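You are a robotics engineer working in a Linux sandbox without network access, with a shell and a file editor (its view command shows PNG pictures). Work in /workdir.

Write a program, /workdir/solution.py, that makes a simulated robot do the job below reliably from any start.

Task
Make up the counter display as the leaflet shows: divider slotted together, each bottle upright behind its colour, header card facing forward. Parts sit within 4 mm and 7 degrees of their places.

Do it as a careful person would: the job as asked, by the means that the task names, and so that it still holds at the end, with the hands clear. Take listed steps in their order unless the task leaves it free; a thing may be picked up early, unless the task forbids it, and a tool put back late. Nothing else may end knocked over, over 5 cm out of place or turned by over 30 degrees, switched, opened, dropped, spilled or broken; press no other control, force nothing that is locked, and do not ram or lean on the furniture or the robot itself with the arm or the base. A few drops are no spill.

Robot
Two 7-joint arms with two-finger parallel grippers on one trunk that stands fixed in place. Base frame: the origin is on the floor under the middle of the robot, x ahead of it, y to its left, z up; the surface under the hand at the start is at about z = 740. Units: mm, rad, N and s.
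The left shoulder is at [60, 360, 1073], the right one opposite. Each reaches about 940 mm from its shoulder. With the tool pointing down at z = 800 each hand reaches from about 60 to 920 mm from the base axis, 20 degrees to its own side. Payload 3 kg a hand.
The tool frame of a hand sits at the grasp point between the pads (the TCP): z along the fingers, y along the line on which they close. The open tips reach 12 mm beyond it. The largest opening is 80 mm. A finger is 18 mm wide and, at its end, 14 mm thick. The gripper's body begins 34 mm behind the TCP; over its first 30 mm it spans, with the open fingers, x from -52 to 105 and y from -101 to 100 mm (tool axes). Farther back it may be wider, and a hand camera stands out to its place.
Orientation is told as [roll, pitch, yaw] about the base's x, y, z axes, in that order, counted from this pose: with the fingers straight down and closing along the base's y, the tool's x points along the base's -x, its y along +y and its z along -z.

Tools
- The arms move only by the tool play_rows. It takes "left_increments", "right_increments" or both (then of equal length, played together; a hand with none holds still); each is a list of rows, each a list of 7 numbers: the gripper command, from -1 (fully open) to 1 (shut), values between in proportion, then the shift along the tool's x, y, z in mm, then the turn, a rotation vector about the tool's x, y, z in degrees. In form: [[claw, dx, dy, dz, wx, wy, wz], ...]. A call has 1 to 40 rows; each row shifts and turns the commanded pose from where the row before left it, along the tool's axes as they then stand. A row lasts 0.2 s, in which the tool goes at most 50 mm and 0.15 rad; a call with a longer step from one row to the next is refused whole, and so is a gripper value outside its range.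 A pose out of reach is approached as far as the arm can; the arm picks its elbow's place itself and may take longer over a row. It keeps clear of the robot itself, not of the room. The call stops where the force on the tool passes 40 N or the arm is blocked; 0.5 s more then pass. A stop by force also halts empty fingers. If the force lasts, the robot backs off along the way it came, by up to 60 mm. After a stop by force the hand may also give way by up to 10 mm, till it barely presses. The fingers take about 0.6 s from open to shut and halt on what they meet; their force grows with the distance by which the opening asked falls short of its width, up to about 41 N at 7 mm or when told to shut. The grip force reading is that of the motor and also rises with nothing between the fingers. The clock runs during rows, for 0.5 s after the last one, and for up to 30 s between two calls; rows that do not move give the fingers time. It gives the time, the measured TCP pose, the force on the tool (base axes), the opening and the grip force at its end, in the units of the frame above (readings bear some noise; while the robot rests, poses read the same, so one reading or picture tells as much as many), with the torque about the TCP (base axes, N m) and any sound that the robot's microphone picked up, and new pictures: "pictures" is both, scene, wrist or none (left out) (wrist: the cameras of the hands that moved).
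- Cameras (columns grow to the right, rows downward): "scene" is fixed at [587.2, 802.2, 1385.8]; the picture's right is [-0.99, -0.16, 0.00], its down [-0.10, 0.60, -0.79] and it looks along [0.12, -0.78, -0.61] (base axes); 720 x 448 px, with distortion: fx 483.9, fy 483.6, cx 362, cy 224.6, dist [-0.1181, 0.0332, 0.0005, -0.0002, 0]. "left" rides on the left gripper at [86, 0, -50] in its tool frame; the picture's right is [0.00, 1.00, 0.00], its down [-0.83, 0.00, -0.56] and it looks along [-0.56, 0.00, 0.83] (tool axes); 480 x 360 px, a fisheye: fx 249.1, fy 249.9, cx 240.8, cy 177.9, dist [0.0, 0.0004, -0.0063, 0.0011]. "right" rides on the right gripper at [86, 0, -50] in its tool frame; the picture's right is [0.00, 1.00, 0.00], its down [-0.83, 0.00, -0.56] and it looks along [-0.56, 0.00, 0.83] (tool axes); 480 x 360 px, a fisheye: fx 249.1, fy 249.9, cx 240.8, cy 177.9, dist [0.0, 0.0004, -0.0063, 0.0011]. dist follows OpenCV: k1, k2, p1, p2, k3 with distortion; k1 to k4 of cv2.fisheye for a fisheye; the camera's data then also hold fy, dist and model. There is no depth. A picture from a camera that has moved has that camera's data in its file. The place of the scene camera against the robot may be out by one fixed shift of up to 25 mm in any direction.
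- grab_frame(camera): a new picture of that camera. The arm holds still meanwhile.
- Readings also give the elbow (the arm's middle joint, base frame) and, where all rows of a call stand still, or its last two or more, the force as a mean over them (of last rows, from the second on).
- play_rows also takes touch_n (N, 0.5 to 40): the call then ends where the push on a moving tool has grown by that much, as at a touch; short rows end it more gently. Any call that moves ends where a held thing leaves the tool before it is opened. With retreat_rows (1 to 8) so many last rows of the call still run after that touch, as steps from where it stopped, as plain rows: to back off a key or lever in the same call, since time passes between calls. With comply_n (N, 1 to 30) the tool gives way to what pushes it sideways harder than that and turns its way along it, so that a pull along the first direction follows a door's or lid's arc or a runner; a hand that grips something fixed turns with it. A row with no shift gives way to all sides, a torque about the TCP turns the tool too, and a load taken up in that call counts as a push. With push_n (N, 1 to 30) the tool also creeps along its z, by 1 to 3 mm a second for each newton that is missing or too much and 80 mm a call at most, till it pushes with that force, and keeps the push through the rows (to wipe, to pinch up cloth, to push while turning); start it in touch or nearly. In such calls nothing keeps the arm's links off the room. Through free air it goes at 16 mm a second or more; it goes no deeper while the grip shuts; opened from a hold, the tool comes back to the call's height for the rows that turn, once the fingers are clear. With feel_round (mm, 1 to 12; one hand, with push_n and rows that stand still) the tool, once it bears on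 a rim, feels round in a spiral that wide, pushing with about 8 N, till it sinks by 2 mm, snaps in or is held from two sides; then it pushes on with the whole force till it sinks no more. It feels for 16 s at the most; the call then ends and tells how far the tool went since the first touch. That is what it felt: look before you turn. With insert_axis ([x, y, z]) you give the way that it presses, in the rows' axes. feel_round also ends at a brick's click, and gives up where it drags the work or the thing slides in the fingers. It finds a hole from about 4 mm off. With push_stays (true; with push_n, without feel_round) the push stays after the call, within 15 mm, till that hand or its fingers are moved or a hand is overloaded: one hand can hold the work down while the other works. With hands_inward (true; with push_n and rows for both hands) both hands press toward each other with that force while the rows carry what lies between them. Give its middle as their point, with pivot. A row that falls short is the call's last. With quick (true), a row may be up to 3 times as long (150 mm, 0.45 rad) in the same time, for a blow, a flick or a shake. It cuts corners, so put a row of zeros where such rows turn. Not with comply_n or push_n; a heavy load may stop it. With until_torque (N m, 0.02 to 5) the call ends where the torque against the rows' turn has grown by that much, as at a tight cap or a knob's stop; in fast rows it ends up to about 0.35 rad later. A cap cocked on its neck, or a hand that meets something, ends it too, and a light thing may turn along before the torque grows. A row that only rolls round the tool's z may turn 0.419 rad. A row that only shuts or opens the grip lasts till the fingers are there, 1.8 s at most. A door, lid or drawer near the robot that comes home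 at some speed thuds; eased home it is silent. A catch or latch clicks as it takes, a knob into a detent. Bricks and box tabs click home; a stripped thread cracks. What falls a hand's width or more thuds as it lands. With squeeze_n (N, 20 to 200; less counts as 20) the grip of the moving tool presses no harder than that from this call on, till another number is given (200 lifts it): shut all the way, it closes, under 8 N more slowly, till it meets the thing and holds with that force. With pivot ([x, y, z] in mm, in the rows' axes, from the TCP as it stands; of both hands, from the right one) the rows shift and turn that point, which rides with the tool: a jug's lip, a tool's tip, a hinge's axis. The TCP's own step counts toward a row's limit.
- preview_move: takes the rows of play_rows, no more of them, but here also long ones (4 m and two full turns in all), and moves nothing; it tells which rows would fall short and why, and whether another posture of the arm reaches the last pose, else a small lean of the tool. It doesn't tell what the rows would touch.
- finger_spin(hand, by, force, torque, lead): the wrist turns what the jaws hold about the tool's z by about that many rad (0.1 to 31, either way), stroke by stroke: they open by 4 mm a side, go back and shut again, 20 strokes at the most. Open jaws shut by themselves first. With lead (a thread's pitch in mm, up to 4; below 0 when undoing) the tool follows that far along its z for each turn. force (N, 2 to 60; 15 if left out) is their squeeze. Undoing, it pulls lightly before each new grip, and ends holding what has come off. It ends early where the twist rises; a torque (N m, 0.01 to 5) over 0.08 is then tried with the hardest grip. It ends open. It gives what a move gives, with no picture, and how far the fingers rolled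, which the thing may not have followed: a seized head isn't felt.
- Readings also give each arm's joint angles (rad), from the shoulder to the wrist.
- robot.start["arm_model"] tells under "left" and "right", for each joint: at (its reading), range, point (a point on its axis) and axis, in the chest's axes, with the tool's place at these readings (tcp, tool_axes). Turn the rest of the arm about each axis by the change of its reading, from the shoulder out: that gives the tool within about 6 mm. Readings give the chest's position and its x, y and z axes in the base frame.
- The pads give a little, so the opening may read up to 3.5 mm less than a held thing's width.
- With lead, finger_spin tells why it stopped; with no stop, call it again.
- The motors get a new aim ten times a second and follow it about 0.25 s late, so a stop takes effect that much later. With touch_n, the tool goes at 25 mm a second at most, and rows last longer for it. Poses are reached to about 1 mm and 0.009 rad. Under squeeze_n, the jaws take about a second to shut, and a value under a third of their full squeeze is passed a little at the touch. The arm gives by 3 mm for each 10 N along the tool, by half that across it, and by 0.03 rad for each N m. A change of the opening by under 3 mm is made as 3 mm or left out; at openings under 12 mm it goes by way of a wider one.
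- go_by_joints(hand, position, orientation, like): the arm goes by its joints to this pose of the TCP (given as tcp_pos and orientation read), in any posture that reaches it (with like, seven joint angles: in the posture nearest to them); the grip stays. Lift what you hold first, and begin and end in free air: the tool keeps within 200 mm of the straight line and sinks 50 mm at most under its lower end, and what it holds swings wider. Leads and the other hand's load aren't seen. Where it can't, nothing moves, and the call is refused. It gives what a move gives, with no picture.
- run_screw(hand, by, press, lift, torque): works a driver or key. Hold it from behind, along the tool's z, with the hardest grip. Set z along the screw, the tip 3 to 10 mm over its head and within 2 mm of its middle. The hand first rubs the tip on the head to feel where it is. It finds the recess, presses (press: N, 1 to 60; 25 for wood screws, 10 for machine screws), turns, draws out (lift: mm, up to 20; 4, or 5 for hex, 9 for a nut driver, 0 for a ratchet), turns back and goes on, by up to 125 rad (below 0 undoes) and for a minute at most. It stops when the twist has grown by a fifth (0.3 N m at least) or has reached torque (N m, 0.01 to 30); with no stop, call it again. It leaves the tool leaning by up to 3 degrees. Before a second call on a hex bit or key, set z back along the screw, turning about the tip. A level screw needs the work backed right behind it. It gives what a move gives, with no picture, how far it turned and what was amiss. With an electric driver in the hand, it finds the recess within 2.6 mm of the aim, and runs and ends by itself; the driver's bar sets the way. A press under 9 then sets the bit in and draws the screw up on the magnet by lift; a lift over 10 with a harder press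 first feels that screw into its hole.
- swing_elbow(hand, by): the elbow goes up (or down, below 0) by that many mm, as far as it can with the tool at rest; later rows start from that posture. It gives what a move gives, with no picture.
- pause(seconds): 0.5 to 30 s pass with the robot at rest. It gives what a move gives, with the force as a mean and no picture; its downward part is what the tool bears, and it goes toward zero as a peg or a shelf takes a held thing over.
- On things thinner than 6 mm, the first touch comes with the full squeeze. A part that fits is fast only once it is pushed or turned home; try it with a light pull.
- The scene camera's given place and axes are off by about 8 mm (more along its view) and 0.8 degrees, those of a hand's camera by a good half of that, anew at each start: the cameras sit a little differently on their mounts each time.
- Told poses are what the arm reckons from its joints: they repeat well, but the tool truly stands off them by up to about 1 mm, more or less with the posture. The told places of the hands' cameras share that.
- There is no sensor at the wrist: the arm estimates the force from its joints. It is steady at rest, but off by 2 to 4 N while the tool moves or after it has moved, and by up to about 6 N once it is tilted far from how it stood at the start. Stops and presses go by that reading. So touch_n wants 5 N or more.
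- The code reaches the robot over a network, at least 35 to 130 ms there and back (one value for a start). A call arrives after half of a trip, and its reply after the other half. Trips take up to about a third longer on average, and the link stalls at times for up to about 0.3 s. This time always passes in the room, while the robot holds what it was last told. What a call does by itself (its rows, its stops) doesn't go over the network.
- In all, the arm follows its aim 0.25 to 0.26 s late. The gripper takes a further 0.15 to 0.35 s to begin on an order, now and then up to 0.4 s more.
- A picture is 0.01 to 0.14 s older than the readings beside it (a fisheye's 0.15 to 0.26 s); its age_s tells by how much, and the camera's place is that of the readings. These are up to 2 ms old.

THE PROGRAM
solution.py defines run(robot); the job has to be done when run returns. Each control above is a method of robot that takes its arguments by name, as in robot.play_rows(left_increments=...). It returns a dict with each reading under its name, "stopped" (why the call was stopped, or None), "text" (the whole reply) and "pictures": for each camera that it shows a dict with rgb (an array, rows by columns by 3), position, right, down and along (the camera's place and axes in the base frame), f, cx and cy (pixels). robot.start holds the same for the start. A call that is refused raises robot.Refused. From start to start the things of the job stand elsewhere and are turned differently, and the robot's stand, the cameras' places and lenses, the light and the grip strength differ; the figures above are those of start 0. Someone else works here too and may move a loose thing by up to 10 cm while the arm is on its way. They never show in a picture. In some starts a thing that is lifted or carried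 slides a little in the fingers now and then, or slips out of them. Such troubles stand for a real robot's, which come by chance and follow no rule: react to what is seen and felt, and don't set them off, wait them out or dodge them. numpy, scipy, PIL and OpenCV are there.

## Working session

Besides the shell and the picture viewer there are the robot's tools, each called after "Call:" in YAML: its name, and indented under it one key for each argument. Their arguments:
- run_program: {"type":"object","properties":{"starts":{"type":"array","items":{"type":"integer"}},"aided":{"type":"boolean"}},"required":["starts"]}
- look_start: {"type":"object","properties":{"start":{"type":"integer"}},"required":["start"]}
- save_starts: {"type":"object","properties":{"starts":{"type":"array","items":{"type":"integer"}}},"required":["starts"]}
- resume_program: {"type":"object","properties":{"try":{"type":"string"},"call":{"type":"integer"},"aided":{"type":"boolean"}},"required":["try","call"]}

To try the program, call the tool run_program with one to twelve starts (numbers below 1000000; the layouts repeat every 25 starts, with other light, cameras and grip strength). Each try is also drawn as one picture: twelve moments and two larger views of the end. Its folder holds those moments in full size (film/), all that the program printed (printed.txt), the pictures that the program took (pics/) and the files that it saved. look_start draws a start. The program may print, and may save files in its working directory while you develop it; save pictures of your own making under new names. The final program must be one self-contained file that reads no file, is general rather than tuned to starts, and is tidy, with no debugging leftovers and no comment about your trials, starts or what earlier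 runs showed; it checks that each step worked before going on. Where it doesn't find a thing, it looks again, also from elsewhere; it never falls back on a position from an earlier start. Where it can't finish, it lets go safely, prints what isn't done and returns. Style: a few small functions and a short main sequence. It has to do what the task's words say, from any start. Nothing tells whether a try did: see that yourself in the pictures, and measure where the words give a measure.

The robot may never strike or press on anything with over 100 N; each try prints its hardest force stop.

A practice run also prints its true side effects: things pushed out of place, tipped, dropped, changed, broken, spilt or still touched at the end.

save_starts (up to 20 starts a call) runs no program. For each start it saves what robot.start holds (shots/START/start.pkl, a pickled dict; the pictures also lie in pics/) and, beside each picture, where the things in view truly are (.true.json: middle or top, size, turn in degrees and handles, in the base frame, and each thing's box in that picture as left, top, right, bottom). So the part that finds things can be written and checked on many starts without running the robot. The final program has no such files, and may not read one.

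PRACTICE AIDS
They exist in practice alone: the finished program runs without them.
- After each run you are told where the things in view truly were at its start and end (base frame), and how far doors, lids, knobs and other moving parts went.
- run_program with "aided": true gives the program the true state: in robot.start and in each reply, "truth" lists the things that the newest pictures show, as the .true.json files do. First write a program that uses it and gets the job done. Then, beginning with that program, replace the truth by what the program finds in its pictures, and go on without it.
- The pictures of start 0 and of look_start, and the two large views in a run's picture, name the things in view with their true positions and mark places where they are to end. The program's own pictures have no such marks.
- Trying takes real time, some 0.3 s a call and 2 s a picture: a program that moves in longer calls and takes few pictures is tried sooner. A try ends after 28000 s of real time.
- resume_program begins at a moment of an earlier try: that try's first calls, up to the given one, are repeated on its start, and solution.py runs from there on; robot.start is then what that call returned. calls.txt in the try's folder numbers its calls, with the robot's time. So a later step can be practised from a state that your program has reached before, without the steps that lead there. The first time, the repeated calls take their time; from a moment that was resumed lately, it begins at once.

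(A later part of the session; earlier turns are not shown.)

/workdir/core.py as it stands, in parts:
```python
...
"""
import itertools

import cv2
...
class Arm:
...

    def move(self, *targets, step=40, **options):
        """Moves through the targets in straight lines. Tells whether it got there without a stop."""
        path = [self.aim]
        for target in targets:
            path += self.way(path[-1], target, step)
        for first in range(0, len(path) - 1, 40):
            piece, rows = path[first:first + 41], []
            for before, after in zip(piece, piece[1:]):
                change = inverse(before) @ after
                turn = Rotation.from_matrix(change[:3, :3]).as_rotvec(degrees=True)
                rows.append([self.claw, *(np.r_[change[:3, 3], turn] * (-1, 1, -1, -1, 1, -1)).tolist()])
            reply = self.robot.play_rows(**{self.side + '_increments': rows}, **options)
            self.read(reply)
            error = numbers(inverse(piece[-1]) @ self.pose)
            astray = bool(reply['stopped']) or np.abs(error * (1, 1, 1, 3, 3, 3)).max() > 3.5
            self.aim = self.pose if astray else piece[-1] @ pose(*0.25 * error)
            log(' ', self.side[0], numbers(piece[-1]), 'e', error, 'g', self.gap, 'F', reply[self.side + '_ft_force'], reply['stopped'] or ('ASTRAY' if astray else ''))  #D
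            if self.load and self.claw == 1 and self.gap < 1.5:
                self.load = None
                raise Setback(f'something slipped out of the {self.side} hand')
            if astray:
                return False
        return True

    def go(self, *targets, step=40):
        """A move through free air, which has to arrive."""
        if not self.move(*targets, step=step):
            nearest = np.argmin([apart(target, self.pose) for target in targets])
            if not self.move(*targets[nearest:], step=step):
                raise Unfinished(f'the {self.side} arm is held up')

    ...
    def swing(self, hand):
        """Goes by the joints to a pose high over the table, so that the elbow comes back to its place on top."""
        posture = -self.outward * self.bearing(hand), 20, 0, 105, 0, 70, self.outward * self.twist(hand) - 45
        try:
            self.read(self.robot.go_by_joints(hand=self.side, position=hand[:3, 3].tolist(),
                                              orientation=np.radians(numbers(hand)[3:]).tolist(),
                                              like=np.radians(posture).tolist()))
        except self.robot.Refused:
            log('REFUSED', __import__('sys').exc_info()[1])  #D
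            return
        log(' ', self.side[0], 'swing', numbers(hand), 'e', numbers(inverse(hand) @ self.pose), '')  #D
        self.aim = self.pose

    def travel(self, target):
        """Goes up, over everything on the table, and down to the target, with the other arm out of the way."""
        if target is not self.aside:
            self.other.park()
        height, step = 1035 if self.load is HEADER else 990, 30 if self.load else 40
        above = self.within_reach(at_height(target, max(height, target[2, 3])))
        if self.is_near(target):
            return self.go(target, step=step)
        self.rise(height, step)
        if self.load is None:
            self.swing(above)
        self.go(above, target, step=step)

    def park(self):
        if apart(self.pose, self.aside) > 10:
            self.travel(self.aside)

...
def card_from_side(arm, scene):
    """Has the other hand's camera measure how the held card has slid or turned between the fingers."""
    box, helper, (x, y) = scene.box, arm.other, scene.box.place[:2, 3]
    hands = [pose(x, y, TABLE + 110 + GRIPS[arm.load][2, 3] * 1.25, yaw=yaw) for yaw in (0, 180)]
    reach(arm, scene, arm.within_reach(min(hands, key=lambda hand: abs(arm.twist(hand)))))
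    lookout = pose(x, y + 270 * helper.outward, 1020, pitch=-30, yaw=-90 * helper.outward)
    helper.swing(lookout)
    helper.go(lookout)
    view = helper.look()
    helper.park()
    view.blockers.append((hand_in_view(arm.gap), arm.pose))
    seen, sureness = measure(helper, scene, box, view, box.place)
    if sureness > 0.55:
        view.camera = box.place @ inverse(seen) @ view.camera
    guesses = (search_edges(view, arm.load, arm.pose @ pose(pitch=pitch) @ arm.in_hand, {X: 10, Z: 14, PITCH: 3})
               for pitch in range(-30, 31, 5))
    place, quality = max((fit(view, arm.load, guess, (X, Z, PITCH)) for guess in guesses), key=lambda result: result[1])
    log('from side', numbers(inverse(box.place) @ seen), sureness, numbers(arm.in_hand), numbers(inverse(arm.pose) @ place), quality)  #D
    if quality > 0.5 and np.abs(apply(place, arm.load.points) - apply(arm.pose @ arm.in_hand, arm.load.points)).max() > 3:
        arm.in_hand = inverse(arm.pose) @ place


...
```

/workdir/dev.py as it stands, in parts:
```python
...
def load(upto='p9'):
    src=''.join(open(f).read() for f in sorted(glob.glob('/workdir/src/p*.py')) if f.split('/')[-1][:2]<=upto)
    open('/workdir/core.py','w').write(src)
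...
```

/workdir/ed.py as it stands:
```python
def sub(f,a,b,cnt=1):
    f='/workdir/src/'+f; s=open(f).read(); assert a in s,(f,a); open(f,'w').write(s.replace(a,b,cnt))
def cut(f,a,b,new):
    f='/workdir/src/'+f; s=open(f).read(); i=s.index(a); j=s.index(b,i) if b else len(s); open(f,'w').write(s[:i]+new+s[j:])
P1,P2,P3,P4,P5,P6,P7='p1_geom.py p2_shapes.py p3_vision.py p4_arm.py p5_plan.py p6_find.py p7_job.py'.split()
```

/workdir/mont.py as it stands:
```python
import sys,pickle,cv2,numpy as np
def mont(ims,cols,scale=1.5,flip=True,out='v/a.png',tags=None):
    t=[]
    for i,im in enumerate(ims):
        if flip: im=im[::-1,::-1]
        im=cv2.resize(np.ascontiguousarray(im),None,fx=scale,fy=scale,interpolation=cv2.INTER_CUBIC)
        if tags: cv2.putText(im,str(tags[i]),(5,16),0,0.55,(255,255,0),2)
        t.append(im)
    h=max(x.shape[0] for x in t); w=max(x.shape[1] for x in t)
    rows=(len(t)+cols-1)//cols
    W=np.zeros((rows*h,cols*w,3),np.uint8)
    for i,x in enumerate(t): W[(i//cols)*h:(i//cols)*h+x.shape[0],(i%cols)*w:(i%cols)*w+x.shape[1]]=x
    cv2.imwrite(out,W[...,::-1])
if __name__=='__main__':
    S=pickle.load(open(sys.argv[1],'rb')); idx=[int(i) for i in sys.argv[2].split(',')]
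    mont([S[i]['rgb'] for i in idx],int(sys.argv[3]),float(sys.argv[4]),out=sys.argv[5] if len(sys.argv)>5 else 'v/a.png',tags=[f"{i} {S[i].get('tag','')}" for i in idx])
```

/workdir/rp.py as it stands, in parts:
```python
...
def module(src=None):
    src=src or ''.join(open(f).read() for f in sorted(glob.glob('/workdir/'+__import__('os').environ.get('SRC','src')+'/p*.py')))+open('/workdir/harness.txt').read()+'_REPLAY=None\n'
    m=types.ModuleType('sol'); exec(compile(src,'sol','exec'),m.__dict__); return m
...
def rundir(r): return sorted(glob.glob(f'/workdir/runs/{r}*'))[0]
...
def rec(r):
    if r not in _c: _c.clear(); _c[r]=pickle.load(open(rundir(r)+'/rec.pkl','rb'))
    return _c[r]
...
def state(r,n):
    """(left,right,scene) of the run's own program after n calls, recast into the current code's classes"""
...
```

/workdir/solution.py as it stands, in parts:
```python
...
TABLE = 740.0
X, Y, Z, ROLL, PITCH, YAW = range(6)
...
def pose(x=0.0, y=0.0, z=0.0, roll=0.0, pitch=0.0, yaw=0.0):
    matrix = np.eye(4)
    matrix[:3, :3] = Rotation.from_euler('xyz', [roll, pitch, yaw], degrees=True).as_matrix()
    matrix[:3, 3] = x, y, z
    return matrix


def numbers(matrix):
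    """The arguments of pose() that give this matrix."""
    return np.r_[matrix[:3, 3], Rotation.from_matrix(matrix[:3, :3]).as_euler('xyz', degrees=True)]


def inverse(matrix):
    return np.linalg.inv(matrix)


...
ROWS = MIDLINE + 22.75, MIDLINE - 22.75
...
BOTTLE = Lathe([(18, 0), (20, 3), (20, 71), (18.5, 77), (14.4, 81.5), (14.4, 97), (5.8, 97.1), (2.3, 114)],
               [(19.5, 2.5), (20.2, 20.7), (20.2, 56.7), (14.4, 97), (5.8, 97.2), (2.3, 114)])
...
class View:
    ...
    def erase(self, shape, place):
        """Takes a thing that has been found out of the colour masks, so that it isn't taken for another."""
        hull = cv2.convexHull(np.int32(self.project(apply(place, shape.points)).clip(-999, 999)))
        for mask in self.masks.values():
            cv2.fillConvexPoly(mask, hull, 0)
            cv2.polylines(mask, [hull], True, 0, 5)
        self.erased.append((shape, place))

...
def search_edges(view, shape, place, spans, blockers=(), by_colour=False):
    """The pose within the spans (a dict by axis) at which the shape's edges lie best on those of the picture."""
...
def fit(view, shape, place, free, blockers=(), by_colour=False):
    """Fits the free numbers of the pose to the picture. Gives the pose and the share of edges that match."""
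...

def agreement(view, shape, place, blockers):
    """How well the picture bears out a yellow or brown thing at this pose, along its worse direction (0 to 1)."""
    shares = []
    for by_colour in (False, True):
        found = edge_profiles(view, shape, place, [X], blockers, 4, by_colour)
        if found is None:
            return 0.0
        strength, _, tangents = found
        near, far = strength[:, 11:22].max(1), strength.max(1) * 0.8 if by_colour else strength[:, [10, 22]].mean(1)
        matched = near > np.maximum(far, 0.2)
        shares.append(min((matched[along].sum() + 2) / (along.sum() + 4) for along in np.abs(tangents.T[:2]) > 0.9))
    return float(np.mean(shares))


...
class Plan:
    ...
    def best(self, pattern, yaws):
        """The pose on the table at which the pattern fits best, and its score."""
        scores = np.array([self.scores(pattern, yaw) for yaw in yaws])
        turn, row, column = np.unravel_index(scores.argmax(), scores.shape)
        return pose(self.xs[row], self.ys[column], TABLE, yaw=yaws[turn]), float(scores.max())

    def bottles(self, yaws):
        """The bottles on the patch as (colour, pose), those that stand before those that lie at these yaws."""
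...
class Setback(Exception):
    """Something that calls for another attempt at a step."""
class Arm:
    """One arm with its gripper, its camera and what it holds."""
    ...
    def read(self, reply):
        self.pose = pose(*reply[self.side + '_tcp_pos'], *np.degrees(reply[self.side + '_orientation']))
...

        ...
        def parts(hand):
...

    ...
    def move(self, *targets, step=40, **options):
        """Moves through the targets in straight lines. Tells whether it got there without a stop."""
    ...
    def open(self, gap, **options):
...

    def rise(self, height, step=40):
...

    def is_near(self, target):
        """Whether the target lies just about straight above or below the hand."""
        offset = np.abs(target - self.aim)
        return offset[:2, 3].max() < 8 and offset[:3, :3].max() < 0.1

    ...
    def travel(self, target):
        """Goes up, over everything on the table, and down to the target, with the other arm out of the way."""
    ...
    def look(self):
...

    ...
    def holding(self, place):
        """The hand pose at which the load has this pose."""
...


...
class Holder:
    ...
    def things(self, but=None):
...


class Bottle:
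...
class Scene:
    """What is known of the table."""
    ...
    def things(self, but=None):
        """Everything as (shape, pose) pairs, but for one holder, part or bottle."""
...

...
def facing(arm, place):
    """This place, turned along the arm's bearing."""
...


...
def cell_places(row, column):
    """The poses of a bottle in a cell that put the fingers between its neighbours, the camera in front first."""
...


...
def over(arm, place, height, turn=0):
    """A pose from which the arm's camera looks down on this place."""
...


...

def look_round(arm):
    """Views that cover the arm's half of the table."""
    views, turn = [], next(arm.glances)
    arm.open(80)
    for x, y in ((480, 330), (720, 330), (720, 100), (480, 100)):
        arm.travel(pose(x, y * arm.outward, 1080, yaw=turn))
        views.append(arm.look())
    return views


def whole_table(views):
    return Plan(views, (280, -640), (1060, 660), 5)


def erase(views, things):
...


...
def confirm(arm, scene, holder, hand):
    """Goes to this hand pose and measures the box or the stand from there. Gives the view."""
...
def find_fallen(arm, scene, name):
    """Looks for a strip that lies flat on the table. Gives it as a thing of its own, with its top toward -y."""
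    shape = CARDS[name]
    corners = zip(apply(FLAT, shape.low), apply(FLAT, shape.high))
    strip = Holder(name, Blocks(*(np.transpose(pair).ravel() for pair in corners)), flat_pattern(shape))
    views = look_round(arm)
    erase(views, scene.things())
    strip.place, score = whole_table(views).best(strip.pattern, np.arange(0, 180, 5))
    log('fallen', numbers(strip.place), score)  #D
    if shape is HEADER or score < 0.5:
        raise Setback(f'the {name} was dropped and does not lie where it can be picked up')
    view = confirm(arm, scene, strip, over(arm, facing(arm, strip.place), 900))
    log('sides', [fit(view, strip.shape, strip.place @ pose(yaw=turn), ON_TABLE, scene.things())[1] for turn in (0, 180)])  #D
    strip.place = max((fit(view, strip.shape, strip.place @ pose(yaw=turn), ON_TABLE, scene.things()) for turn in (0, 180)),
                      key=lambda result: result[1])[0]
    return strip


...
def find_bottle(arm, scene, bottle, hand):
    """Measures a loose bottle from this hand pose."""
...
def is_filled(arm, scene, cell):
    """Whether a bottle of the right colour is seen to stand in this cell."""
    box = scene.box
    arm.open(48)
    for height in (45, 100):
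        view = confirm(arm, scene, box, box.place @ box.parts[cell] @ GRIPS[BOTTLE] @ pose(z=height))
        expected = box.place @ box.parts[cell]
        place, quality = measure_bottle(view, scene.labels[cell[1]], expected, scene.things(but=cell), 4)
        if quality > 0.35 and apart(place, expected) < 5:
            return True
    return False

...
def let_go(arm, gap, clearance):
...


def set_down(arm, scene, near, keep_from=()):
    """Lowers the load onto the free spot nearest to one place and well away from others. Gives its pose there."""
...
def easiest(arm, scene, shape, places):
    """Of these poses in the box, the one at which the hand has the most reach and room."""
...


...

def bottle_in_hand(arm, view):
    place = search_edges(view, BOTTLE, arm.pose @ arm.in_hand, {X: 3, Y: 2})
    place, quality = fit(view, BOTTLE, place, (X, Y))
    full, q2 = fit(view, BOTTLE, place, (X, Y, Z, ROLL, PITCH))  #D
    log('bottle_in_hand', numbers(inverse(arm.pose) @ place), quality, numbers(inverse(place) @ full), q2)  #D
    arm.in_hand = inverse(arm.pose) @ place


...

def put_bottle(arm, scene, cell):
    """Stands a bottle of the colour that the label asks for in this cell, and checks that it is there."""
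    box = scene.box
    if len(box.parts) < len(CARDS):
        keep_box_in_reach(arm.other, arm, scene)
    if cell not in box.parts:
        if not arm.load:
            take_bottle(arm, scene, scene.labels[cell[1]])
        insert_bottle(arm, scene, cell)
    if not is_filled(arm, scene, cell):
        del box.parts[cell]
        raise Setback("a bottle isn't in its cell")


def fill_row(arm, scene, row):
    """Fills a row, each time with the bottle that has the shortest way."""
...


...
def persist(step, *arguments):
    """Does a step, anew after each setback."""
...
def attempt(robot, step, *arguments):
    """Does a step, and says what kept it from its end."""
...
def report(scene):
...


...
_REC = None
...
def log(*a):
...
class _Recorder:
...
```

```bash
cd /workdir && python - <<'E'
from ed import *
cut(P6,"def look_round","def whole_table",'''def look_round(arm, *holders):
    """Views that cover the arm's half of the table, and the ground close round these holders."""
    views, turn = [], next(arm.glances)
    hands = [pose(x, y * arm.outward, 1080, yaw=turn) for x, y in ((480, 330), (720, 330), (720, 100), (480, 100))]
    hands += [over(arm, facing(arm, holder.place), 1060, turn + side) for holder in holders for side in (90, -90)]
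    arm.open(80)
    for hand in hands:
        arm.travel(hand)
        views.append(arm.look())
    return views


''')
sub(P6,"""    views = look_round(arm)
    erase(views, scene.things())""","""    views = look_round(arm, scene.box, scene.stand)
    erase(views, scene.things())""")
sub(P6,"""    views = look_round(arm)
    erase(views, scene.box""","""    views = look_round(arm, scene.box)
    erase(views, scene.box""")
cut(P7,"def bottle_in_hand","def put_bottle",'''def hangs_straight(arm, view):
    """Measures how the held bottle sits between the fingers. Tells whether it still hangs straight."""
    held = arm.pose @ arm.in_hand
    guesses = (search_edges(view, BOTTLE, arm.pose @ pose(pitch=pitch) @ arm.in_hand, {X: 5, Y: 3, Z: 10})
               for pitch in range(-16, 17, 4))
    place, q = best(fit(view, BOTTLE, guess, (X, Y, Z, ROLL, PITCH)) for guess in guesses)
    log('bottle free', numbers(inverse(held) @ place), q)  #D
    is_straight = abs(numbers(inverse(held) @ place)[PITCH]) < 7
    if is_straight:
        place, q = fit(view, BOTTLE, search_edges(view, BOTTLE, held, {X: 3, Y: 2}), (X, Y))
    log('bottle_in_hand', numbers(inverse(arm.pose) @ place), q)  #D
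    arm.in_hand = inverse(arm.pose) @ place
    return is_straight


def insert_bottle(arm, scene, cell):
    """Lowers the held bottle into its cell. If it has slid or is blocked, it is stood on the table to be gripped afresh."""
    box = scene.box
    local = easiest(arm, scene, BOTTLE, cell_places(*cell))
    if all(hangs_straight(arm, confirm(arm, scene, box, arm.holding(box.place @ local @ pose(z=z)))) for z in (130, 70)):
        place, box.parts[cell] = box.place @ local, local
        if arm.move(*(arm.holding(place @ pose(z=z)) for z in (63, 4)), step=5, touch_n=7):
            arm.move(arm.holding(place @ pose(z=-5)), step=2, touch_n=5)
        log('seated', numbers(inverse(place) @ arm.pose @ arm.in_hand))  #D
        if (inverse(place) @ arm.pose @ arm.in_hand)[2, 3] < 12:
            return let_go(arm, 40, 45)
        del box.parts[cell]
    arm.rise(TABLE + 235, step=10)
    scene.bottles.append(Bottle(scene.labels[cell[1]], set_down(arm, scene, box.place, keep_from=[box.place])))
    raise Setback("a bottle doesn't go in")


''')
sub(P3,"def agreement(",'''def best(results):
    """Of several (pose, quality) pairs, the one of the highest quality."""
    return max(results, key=lambda result: result[1])


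def agreement(''')
import re
for f in (P6,P7):
    s=open('src/'+f).read()
    s=re.sub(r"max\(\((fit|measure|measure_bottle)(\(.*?\) for \w+ in [\w\(\), ]+?)\),\s+key=lambda (result|seen): (result|seen)\[1\]\)",r"best(\1\2)",s)
    open('src/'+f,'w').write(s)
E
grep -n "best(\|key=lambda" src/p6* src/p7*; cat > build.py <<'E'
import sys,glob,os
src=''.join(open(f).read() for f in sorted(glob.glob('/workdir/src/p*.py')))
rp=(f'/workdir/runs/{sys.argv[1]}/rec.pkl',int(sys.argv[2])) if len(sys.argv)>2 else None
extra=open(os.environ['X']).read() if 'X' in os.environ else ''
open('/workdir/solution.py','w').write(src+open('/workdir/harness.txt').read()+f'_REPLAY = {rp!r}\n'+extra)
compile(open('/workdir/solution.py').read(),'s','exec')
E
cat > x1.txt <<'E'
_lr = look_round
def look_round(arm, *h): return _lr(arm, *(h if len(_REC.calls) > 675 else ()))
E
./lg 022_start7 674 686 all; sed -n '678,684p' runs/022_start7/calls.txt | cut -c1-100
```

```text
src/p6_find.py:58:        holder.place, score = whole_table(all_views).best(holder.pattern, np.arange(-180, 180, 4))
src/p6_find.py:113:    views = sorted(views, key=lambda view: -view.told[2, 3]) + far_views
src/p6_find.py:115:                                        key=lambda result: result[0])
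src/p6_find.py:143:        guesses = holder.place, patch.best(holder.pattern, yaw + np.arange(-45, 46, 3))[0]
src/p6_find.py:144:        place, sureness = best(measure(arm, scene, holder, views[-1], guess) for guess in guesses)
src/p6_find.py:193:    strip.place, score = whole_table(views).best(strip.pattern, np.arange(0, 180, 5))
src/p6_find.py:199:    strip.place = best(fit(view, strip.shape, strip.place @ pose(yaw=turn), ON_TABLE, scene.things()) for turn in (0, 180))[0]
src/p6_find.py:209:        arm = min(arms, key=lambda arm: arm.strain(hand))
src/p6_find.py:220:                       key=lambda order: np.square(np.subtract(seen, [HUES[colour] for colour in order])).sum())
src/p6_find.py:247:    place, quality = best(measure_bottle(view, bottle.colour, guess, scene.things(but=bottle), 14) for guess in guesses)
src/p7_job.py:61:        bottle = min(scene.bottles, key=lambda each: apart(each.place, place))
src/p7_job.py:180:    reach(arm, scene, arm.within_reach(min(hands, key=lambda hand: abs(arm.twist(hand)))))
src/p7_job.py:192:    place, quality = best(fit(view, arm.load, guess, (X, Z, PITCH)) for guess in guesses)
src/p7_job.py:337:    for other in sorted(scene.bottles, key=lambda each: apart(each.middle(), bottle.middle()))[1:5]:
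src/p7_job.py:350:               key=lambda pair: pair[0], default=(np.inf, None))
src/p7_job.py:374:    place, q = best(fit(view, BOTTLE, guess, (X, Y, Z, ROLL, PITCH)) for guess in guesses)
src/p7_job.py:419:        persist(put_bottle, arm, scene, min(cells, key=lambda cell: nearest_bottle(scene, scene.labels[cell[1]])[0]))
src/p7_job.py:483:    for arm in sorted((left, right), key=lambda arm: arm.load is None):
674   r [683.6 93.7 832.5 0.0 0.0 -149.6] e [-0.1 -0.6 5.3 -0.2 0.0 0.2] g 27.50 F (0.10 0.10 0.80) TOUCH 5
674 seated [-0.1 -0.9 0.3 -0.2 0.0 0.2]
675   r [683.4 94.3 837.8 -0.2 0.0 -149.4] e [0.1 0.1 0.0 0.0 0.0 0.0] g 39.70 F (0.40 -0.10 0.80) 
676   r [683.5 94.2 882.8 -0.2 0.0 -149.4] e [0.8 0.6 -0.4 -0.0 0.0 0.0] g 39.70 F (1.50 -1.40 1.00) 
677   r [683.4 93.9 882.7 -0.2 0.0 -149.4] e [0.6 0.4 -0.1 -0.0 0.0 -0.0] g 47.50 F (1.40 -1.40 1.30) 
678   r [685.7 95.4 882.5 0.0 0.0 -149.6] e [0.2 -0.0 -1.0 -0.2 0.0 0.2] g 47.50 F (0.60 -1.00 1.30) 
680 confirm box [613.4 87.2 165.4] moved [0.0 -0.1 0.0] 0.97
680   bottle pink [684.8 96.4] 0.57 0.75
681   r [685.7 95.4 882.2 -0.0 0.0 -149.6] e [0.1 -0.2 -0.3 -0.1 0.0 -0.3] g 79.70 F (0.80 -0.90 0.80) 
682   r [685.7 95.4 990.0 -0.1 -0.0 -149.6] e [-0.1 0.4 0.2 -0.1 0.0 -0.2] g 79.70 F (0.30 -1.10 -1.00) 
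683   r swing [480.0 -330.0 1080.0 0.0 0.0 -30.0] e [-0.1 -0.5 0.2 0.0 0.0 -0.2] 
684   r [480.0 -330.0 1080.0 0.0 0.0 -30.0] e [0.3 1.0 0.0 -0.1 0.0 0.4] g 79.70 F (0.30 0.50 0.70) 
678 981.0 s play_rows
679 982.0 s pause
680 982.1 s grab_frame
681 983.5 s play_rows
682 984.6 s play_rows
683 990.0 s go_by_joints
684 991.0 s play_rows
```

```bash
cd /workdir && X=x1.txt python build.py 022_start7 680
```

```text
(no output)
```

Call:
resume_program:
  try: "022_start7"
  call: 680
  aided: true

```text
start 7: the program ran to its end; ended at 982 s after 0 calls; force stops 0; side effects: none; picture: runs/023_start7/film.png
truly, at the start (base frame, mm): counter box middle [758.0, 187.0, 771.0], turned 167.0 degrees; long divider strip middle [673.0, 416.0, 777.0], turned -88.0 degrees; short divider strip middle [508.0, 410.0, 777.0], turned -88.0 degrees; short divider strip middle [563.0, 412.0, 777.0], turned -88.0 degrees; short divider strip middle [618.0, 414.0, 777.0], turned -88.0 degrees; header card middle [726.0, 418.0, 833.0], turned -88.0 degrees; blue display bottle middle [553.0, 0.0, 797.0], turned -122.0 degrees; white display bottle middle [536.0, -116.0, 797.0], turned -101.0 degrees; pink display bottle middle [548.0, -302.0, 797.0], turned 48.0 degrees; orange display bottle middle [647.0, -67.0, 797.0], turned -113.0 degrees; blue display bottle middle [519.0, -219.0, 797.0], turned -74.0 degrees; white display bottle middle [754.0, -60.0, 797.0], turned -109.0 degrees; orange display bottle middle [845.0, -174.0, 797.0], turned -104.0 degrees; pink display bottle middle [798.0, -277.0, 797.0], turned -59.0 degrees; purple display bottle middle [625.0, -182.0, 797.0], turned -67.0 degrees; strip stand middle [618.0, 414.0, 752.0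], turned -88.0 degrees
truly, at the end (base frame, mm): counter box middle [613.0, 86.0, 771.0], turned 166.0 degrees; long divider strip middle [613.0, 90.0, 773.0], turned -14.0 degrees; short divider strip middle [613.0, 90.0, 773.0], turned -104.0 degrees; short divider strip middle [657.0, 79.0, 773.0], turned -103.0 degrees; short divider strip middle [569.0, 101.0, 773.0], turned -105.0 degrees; header card middle [724.0, 503.0, 830.0], turned -88.0 degrees; blue display bottle middle [553.0, 5.0, 797.0], turned -116.0 degrees; white display bottle middle [640.0, 106.0, 801.0], turned 82.0 degrees; pink display bottle middle [673.0, 52.0, 801.0], turned -109.0 degrees; orange display bottle middle [585.0, 73.0, 801.0], turned 71.0 degrees; blue display bottle middle [543.0, 85.0, 801.0], turned 120.0 degrees; white display bottle middle [628.0, 61.0, 801.0], turned 79.0 degrees; orange display bottle middle [597.0, 117.0, 801.0], turned 93.0 degrees; pink display bottle middle [684.0, 95.0, 801.0], turned -117.0 degrees; purple display bottle middle [625.0, -182.0, 797.0], turned -67.0 degrees; leaflet middle [1001.0, 107.0, 873.0], turned -94.0 degrees
^^^^^^^^
AssertionError: (317, 'go_by_joints', 'play_rows')
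```

```bash
cd /workdir; ls runs | tail -2; ./lg 023 681 | cut -c1-130
```

```text
022_start7
023_start7
```

```bash
cd /workdir && cat > state.py <<'E'
"""python state.py run n -> st_<run>_<n>.pkl : the program's state after n calls, as plain data"""
from rp import *
r,n=sys.argv[1],int(sys.argv[2])
m=module(open(rundir(r)+'/solution.py').read()); old=rec(r); got={}
f=m.make_up_display
def g(l,rr,sc): got['s']=l,rr,sc; f(l,rr,sc)
m.make_up_display=g; m._REC=m._Recorder(None,old,n)
m.attempt=lambda robot,step,*a:step(*a)
try: m._run(m._REC)
except m._End: pass
l,rr,o=got['s']; names={m.SHORT:'SHORT',m.LONG:'LONG',m.HEADER:'HEADER',m.BOTTLE:'BOTTLE',None:'None'}
d=dict(arms=[dict(mount=a.mount,claw=a.claw,load=names[a.load],in_hand=a.in_hand,aim=a.aim,pose=a.pose,gap=a.gap) for a in (l,rr)],
 holders=[{k:getattr(h,k) for k in('place','home','settled','parts','shifted')} for h in(o.box,o.stand)],
 bottles=[(b.colour,b.place) for b in o.bottles],scene={k:getattr(o,k) for k in('labels','spots','fixtures','homes','handled','misses')},
 start={k:v for k,v in old['start'].items() if k!='pictures'})
pickle.dump(d,open(f'st_{r}_{n}.pkl','wb')); print(list(o.box.parts),[b.colour for b in o.bottles])
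E
cat > xs.txt <<'E'
def _restore(robot, f):
    d = _pickle.load(open('/workdir/' + f, 'rb'))
    robot.start = {**d['start'], 'pictures': {}}
    left, right, scene = Arm(robot, 'left'), Arm(robot, 'right'), Scene()
    left.other, right.other = right, left
    for a, s in zip((left, right), d['arms']): a.__dict__.update(s); a.load = eval(s['load'])
    for h, s in zip((scene.box, scene.stand), d['holders']): h.__dict__.update(s)
    scene.__dict__.update(d['scene']); scene.bottles = [Bottle(*b) for b in d['bottles']]
    return left, right, scene
def _finish(robot, left, right, scene, main):
    attempt(robot, main)
    for arm in sorted((left, right), key=lambda arm: arm.load is None):
        attempt(robot, clear_away, arm, scene)
    attempt(robot, persist, stand_back, left, scene)
    attempt(robot, persist, bottles_back, right, scene)
    for arm in (left, right):
        attempt(robot, arm.park)
    report(scene)
def _rest(left, right, scene):
    for name in ('long strip', 'short strip 1', 'short strip 2', 'short strip 3'):
        if name not in scene.box.parts: persist(put_card, left, scene, name)
    for row in range(len(ROWS)):
        if any((row, c) not in scene.box.parts for c in range(4)): fill_row(right, scene, row)
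    persist(put_card, left, scene, 'header')
E
python state.py 022_start7 680
python - <<'E'
from ed import *
sub(P4,"    def is_near(self, target):",'''    def get_ready(self, gap):
        """Opens the empty hand so far, once it is above everything on the table."""
        self.rise(990)
        self.open(gap)

    def is_near(self, target):''')
sub(P6,"    arm.open(80)\n    for hand in hands:","    arm.get_ready(80)\n    for hand in hands:")
sub(P6,"    arm.open(80)\n    for glance","    arm.get_ready(80)\n    for glance")
sub(P7,"    arm.open(48)\n    find_bottle(arm, scene, bottle, over","    arm.get_ready(48)\n    find_bottle(arm, scene, bottle, over")
E
cat xs.txt > x1.txt; cat >> x1.txt <<'E'
def _run(robot):
    left, right, scene = _restore(robot, 'st_022_start7_680.pkl')
    _finish(robot, left, right, scene, lambda: _rest(left, right, scene))
E
X=x1.txt python build.py
```

```text
['long strip', 'short strip 1', 'short strip 2', 'short strip 3', (0, 2), (0, 1), (0, 3), (0, 0), (1, 1), (1, 2), (1, 0)] ['purple']
```

Call:
resume_program:
  try: "022_start7"
  call: 680
  aided: true

```text
start 7: the program ran to its end; ended at 1300 s after 231 calls; force stops 0; side effects: none; picture: runs/024_start7/film.png
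truly, at the start (base frame, mm): counter box middle [758.0, 187.0, 771.0], turned 167.0 degrees; long divider strip middle [673.0, 416.0, 777.0], turned -88.0 degrees; short divider strip middle [508.0, 410.0, 777.0], turned -88.0 degrees; short divider strip middle [563.0, 412.0, 777.0], turned -88.0 degrees; short divider strip middle [618.0, 414.0, 777.0], turned -88.0 degrees; header card middle [726.0, 418.0, 833.0], turned -88.0 degrees; blue display bottle middle [553.0, 0.0, 797.0], turned -122.0 degrees; white display bottle middle [536.0, -116.0, 797.0], turned -101.0 degrees; pink display bottle middle [548.0, -302.0, 797.0], turned 48.0 degrees; orange display bottle middle [647.0, -67.0, 797.0], turned -113.0 degrees; blue display bottle middle [519.0, -219.0, 797.0], turned -74.0 degrees; white display bottle middle [754.0, -60.0, 797.0], turned -109.0 degrees; orange display bottle middle [845.0, -174.0, 797.0], turned -104.0 degrees; pink display bottle middle [798.0, -277.0, 797.0], turned -59.0 degrees; purple display bottle middle [625.0, -182.0, 797.0], turned -67.0 degrees; strip stand middle [618.0, 414.0, 752.0], turned -88.0 degrees
truly, at the end (base frame, mm): counter box middle [613.0, 86.0, 771.0], turned 166.0 degrees; long divider strip middle [613.0, 90.0, 773.0], turned -14.0 degrees; short divider strip middle [613.0, 90.0, 773.0], turned -104.0 degrees; short divider strip middle [657.0, 79.0, 773.0], turned -103.0 degrees; short divider strip middle [569.0, 101.0, 773.0], turned -105.0 degrees; header card middle [623.0, 278.0, 754.0], turned -54.0 degrees; blue display bottle middle [553.0, 129.0, 801.0], turned 59.0 degrees; white display bottle middle [640.0, 106.0, 801.0], turned 82.0 degrees; pink display bottle middle [673.0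, 52.0, 801.0], turned -109.0 degrees; orange display bottle middle [585.0, 73.0, 801.0], turned 71.0 degrees; blue display bottle middle [543.0, 85.0, 801.0], turned 120.0 degrees; white display bottle middle [628.0, 61.0, 801.0], turned 79.0 degrees; orange display bottle middle [597.0, 117.0, 801.0], turned 93.0 degrees; pink display bottle middle [684.0, 95.0, 801.0], turned -117.0 degrees; strip stand middle [616.0, 414.0, 752.0], turned -87.0 degrees
Stopped: the header was dropped and does not lie where it can be picked up.
Not in the display: the header.
```

```bash
cd /workdir; ls runs | tail -1; ./lg 024 | cut -c1-130
```

```text
024_start7
25   seen blue [550.0 5.0]  1.55
25   seen purple [625.0 -185.0]  1.53
25   seen white [990.0 562.0] 270 1.20
25   seen white [895.2 -630.1] 75 1.20
25   seen white [890.0 2.0] 270 1.18
25   seen white [910.2 229.9] 75 1.18
25   seen white [898.0 -555.0] 0 1.11
25   seen white [900.0 48.0] 90 1.11
25   seen white [874.9 -75.2] 345 1.08
30   bottle blue [553.5 5.9] 0.82 0.78
30 bottle grip [553.5 5.9 833.5 0.0 0.0 36.6] 0.00
33   bottle blue [553.5 5.8] 0.72 0.77
39 confirm box [613.9 87.0 165.5] moved [-0.5 0.0 0.1] 0.93
39 bottle free [-2.9 -0.7 2.1 -0.1 0.2 -0.0] 0.78
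39 bottle_in_hand [-1.7 -0.8 -93.5 -0.0 0.0 0.0] 0.59
42 confirm box [613.9 86.8 165.5] moved [-0.1 0.2 0.0] 0.88
42 bottle free [-1.4 0.2 1.9 0.1 0.5 0.0] 0.76
42 bottle_in_hand [-1.5 -1.0 -93.5 -0.0 0.0 0.0] 0.54
44 seated [-0.7 -0.4 -0.7 -0.1 0.1 0.2]
50 confirm box [613.5 87.0 165.5] moved [0.5 -0.1 -0.0] 0.87
50   bottle blue [554.2 129.5] 0.67 0.75
57 confirm stand [616.6 412.2 -87.4] moved [0.4 -0.9 0.2] 0.92
57 find_card header [-79.0 110.1 5.2 -0.2 -3.3 -0.0] 0.88
62 confirm stand [616.5 412.0 -87.4] moved [0.2 -0.2 -0.0] 0.97
67   l [613.5 87.0 1043.8 0.0 0.0 0.0] e [50.3 214.7 -106.1 -1.1 -1.0 -40.9] g 0.00 F (0.70 0.80 1.20) stopped in row 12 (left han
67 SETBACK something slipped out of the left hand
101 fallen [655.0 230.0 740.0 0.0 0.0 35.0] 0.61
101 SETBACK the header was dropped and does not lie where it can be picked up
133 fallen [660.0 235.0 740.0 0.0 0.0 35.0] 0.61
133 SETBACK the header was dropped and does not lie where it can be picked up
165 fallen [655.0 230.0 740.0 0.0 0.0 35.0] 0.61
165 SETBACK the header was dropped and does not lie where it can be picked up
197 fallen [655.0 230.0 740.0 0.0 0.0 35.0] 0.61
197 SETBACK the header was dropped and does not lie where it can be picked up
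229 fallen [660.0 235.0 740.0 0.0 0.0 35.0] 0.61
229 SETBACK the header was dropped and does not lie where it can be picked up
229 STOPPED the header was dropped and does not lie where it can be picked up
231 cpu 11.16
```

View /workdir/runs/024_start7/film.png

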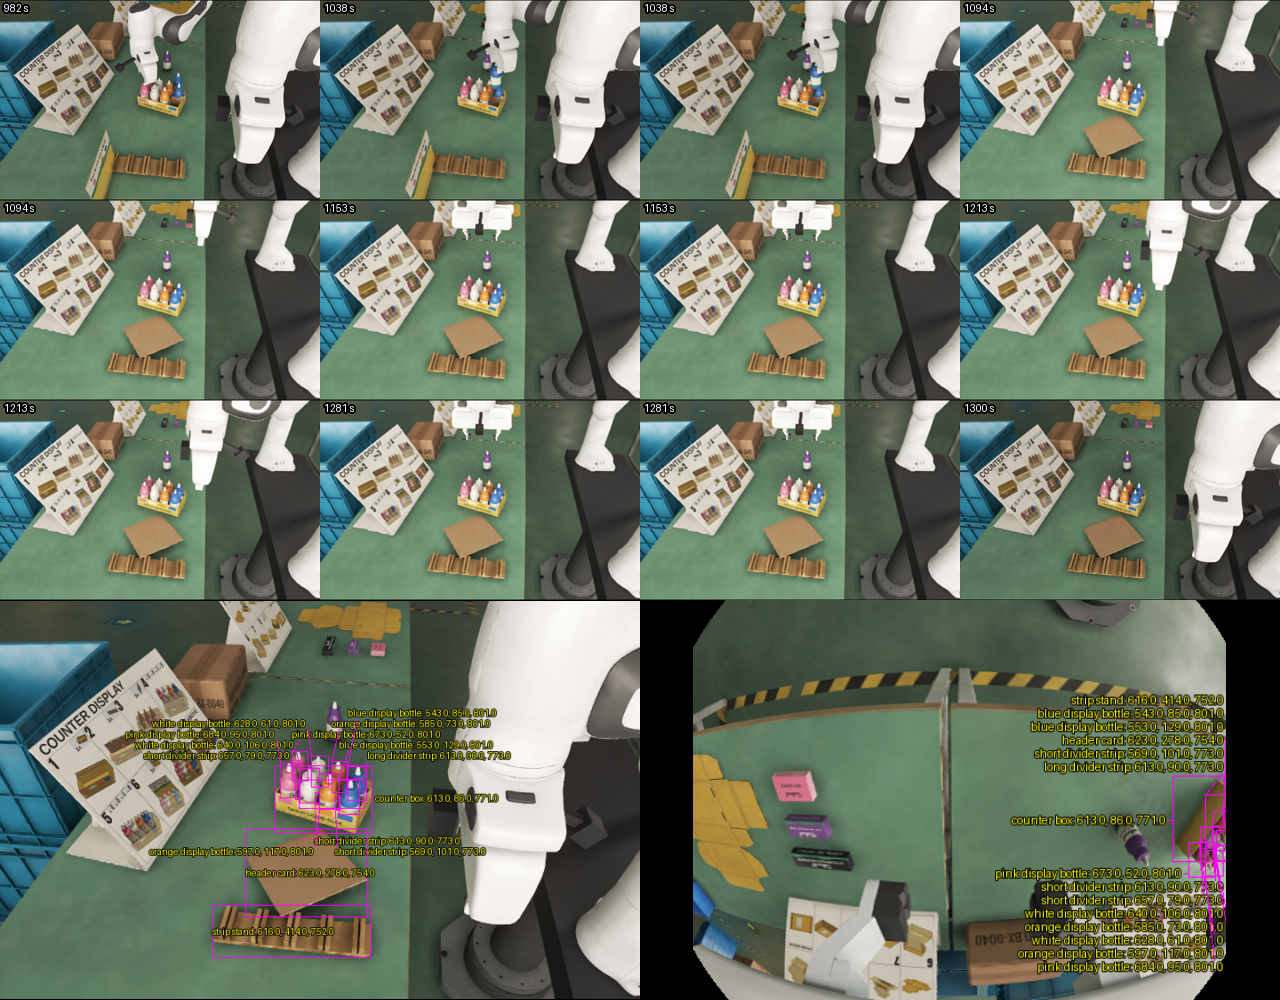

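```bash
cd /workdir && python - <<'E'
import collections
L=[l.split() for l in open('runs/022_start3/calls.txt') if l[0].isdigit()]
t=0;T=collections.Counter();N=collections.Counter()
for l in L:
    T[l[3]]+=float(l[1])-t;N[l[3]]+=1;t=float(l[1])
print(T,N)
E
ls -la --time-style=full-iso runs/02[12]*/log.txt | cut -c30-; ls -la --time-style=full-iso runs/020*/log.txt | cut -c30-;  ls -la --time-style=full-iso runs/020*/solution.py | cut -c30-
```

```text
Counter({'play_rows': 611.7000000000003, 'go_by_joints': 250.2999999999993, 'pause': 134.99999999999997, 'grab_frame': 6.300000000000452}) Counter({'play_rows': 344, 'grab_frame': 131, 'pause': 127, 'go_by_joints': 93})
4 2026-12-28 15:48:46.029923763 +0000 runs/021_start2/log.txt
9 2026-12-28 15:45:03.632133139 +0000 runs/021_start3/log.txt
9 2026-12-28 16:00:03.505391812 +0000 runs/021_start9/log.txt
0 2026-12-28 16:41:40.709003827 +0000 runs/022_start3/log.txt
6 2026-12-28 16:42:55.928537374 +0000 runs/022_start7/log.txt
9 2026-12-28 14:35:13.264730024 +0000 runs/020_start16/log.txt
1 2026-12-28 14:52:05.093247534 +0000 runs/020_start18/log.txt
1 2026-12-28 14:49:33.135722612 +0000 runs/020_start24/log.txt
1 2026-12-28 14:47:57.217018449 +0000 runs/020_start3/log.txt
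3 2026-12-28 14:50:19.340000168 +0000 runs/020_start5/log.txt
2 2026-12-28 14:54:06.050861475 +0000 runs/020_start9/log.txt
1 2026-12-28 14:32:04.478805707 +0000 runs/020_start16/solution.py
1 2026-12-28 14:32:28.620408748 +0000 runs/020_start18/solution.py
1 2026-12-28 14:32:04.821509966 +0000 runs/020_start24/solution.py
1 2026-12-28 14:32:04.455171518 +0000 runs/020_start3/solution.py
1 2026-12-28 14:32:28.288349587 +0000 runs/020_start5/solution.py
1 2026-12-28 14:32:04.219304202 +0000 runs/020_start9/solution.py
```

```bash
cd /workdir && python - <<'E'
from ed import *
sub(P4,"            astray = bool(reply['stopped']) or np.abs(error * (1, 1, 1, 3, 3, 3)).max() > 3.5\n","            astray = bool(reply['stopped']) or not self.is_at(piece[-1])\n")
sub(P4,"    def move(self,",'''    def is_at(self, hand):
        return np.abs(numbers(inverse(hand) @ self.pose) * (1, 1, 1, 3, 3, 3)).max() < 3.5

    def move(self,''')
cut(P4,"        try:\n            self.read(self.robot.go_by_joints","    def travel",'''        with contextlib.suppress(self.robot.Refused):
            self.read(self.robot.go_by_joints(hand=self.side, position=hand[:3, 3].tolist(),
                                              orientation=np.radians(numbers(hand)[3:]).tolist(),
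                                              like=np.radians(posture).tolist()))
            self.aim = self.pose
        log(' ', self.side[0], 'swing', numbers(hand), 'e', numbers(inverse(hand) @ self.pose), '' if self.is_at(hand) else 'MISSED')  #D
        if not self.is_at(hand):
            self.go(hand)

''')
cut(P4,"        if self.is_near(target):\n            return self.go","    def park",'''        if not self.is_near(target):
            self.rise(height, step)
            if self.load:
                self.go(above, step=step)
            else:
                self.swing(above)
        if not self.is_at(target):
            self.go(target, step=step)

''')
sub(P1,"import itertools\n","import contextlib\nimport itertools\n")
sub(P7,"    helper.swing(lookout)\n    helper.go(lookout)\n","    helper.swing(lookout)\n")
sub(P7,"""    lookout = pose(x, y + 270 * helper.outward, 1020, pitch=-30, yaw=-90 * helper.outward)
    helper.swing(lookout)""","""    helper.swing(pose(x, y + 270 * helper.outward, 1020, pitch=-30, yaw=-90 * helper.outward))""")
E
python build.py
```

```text
(no output)
```

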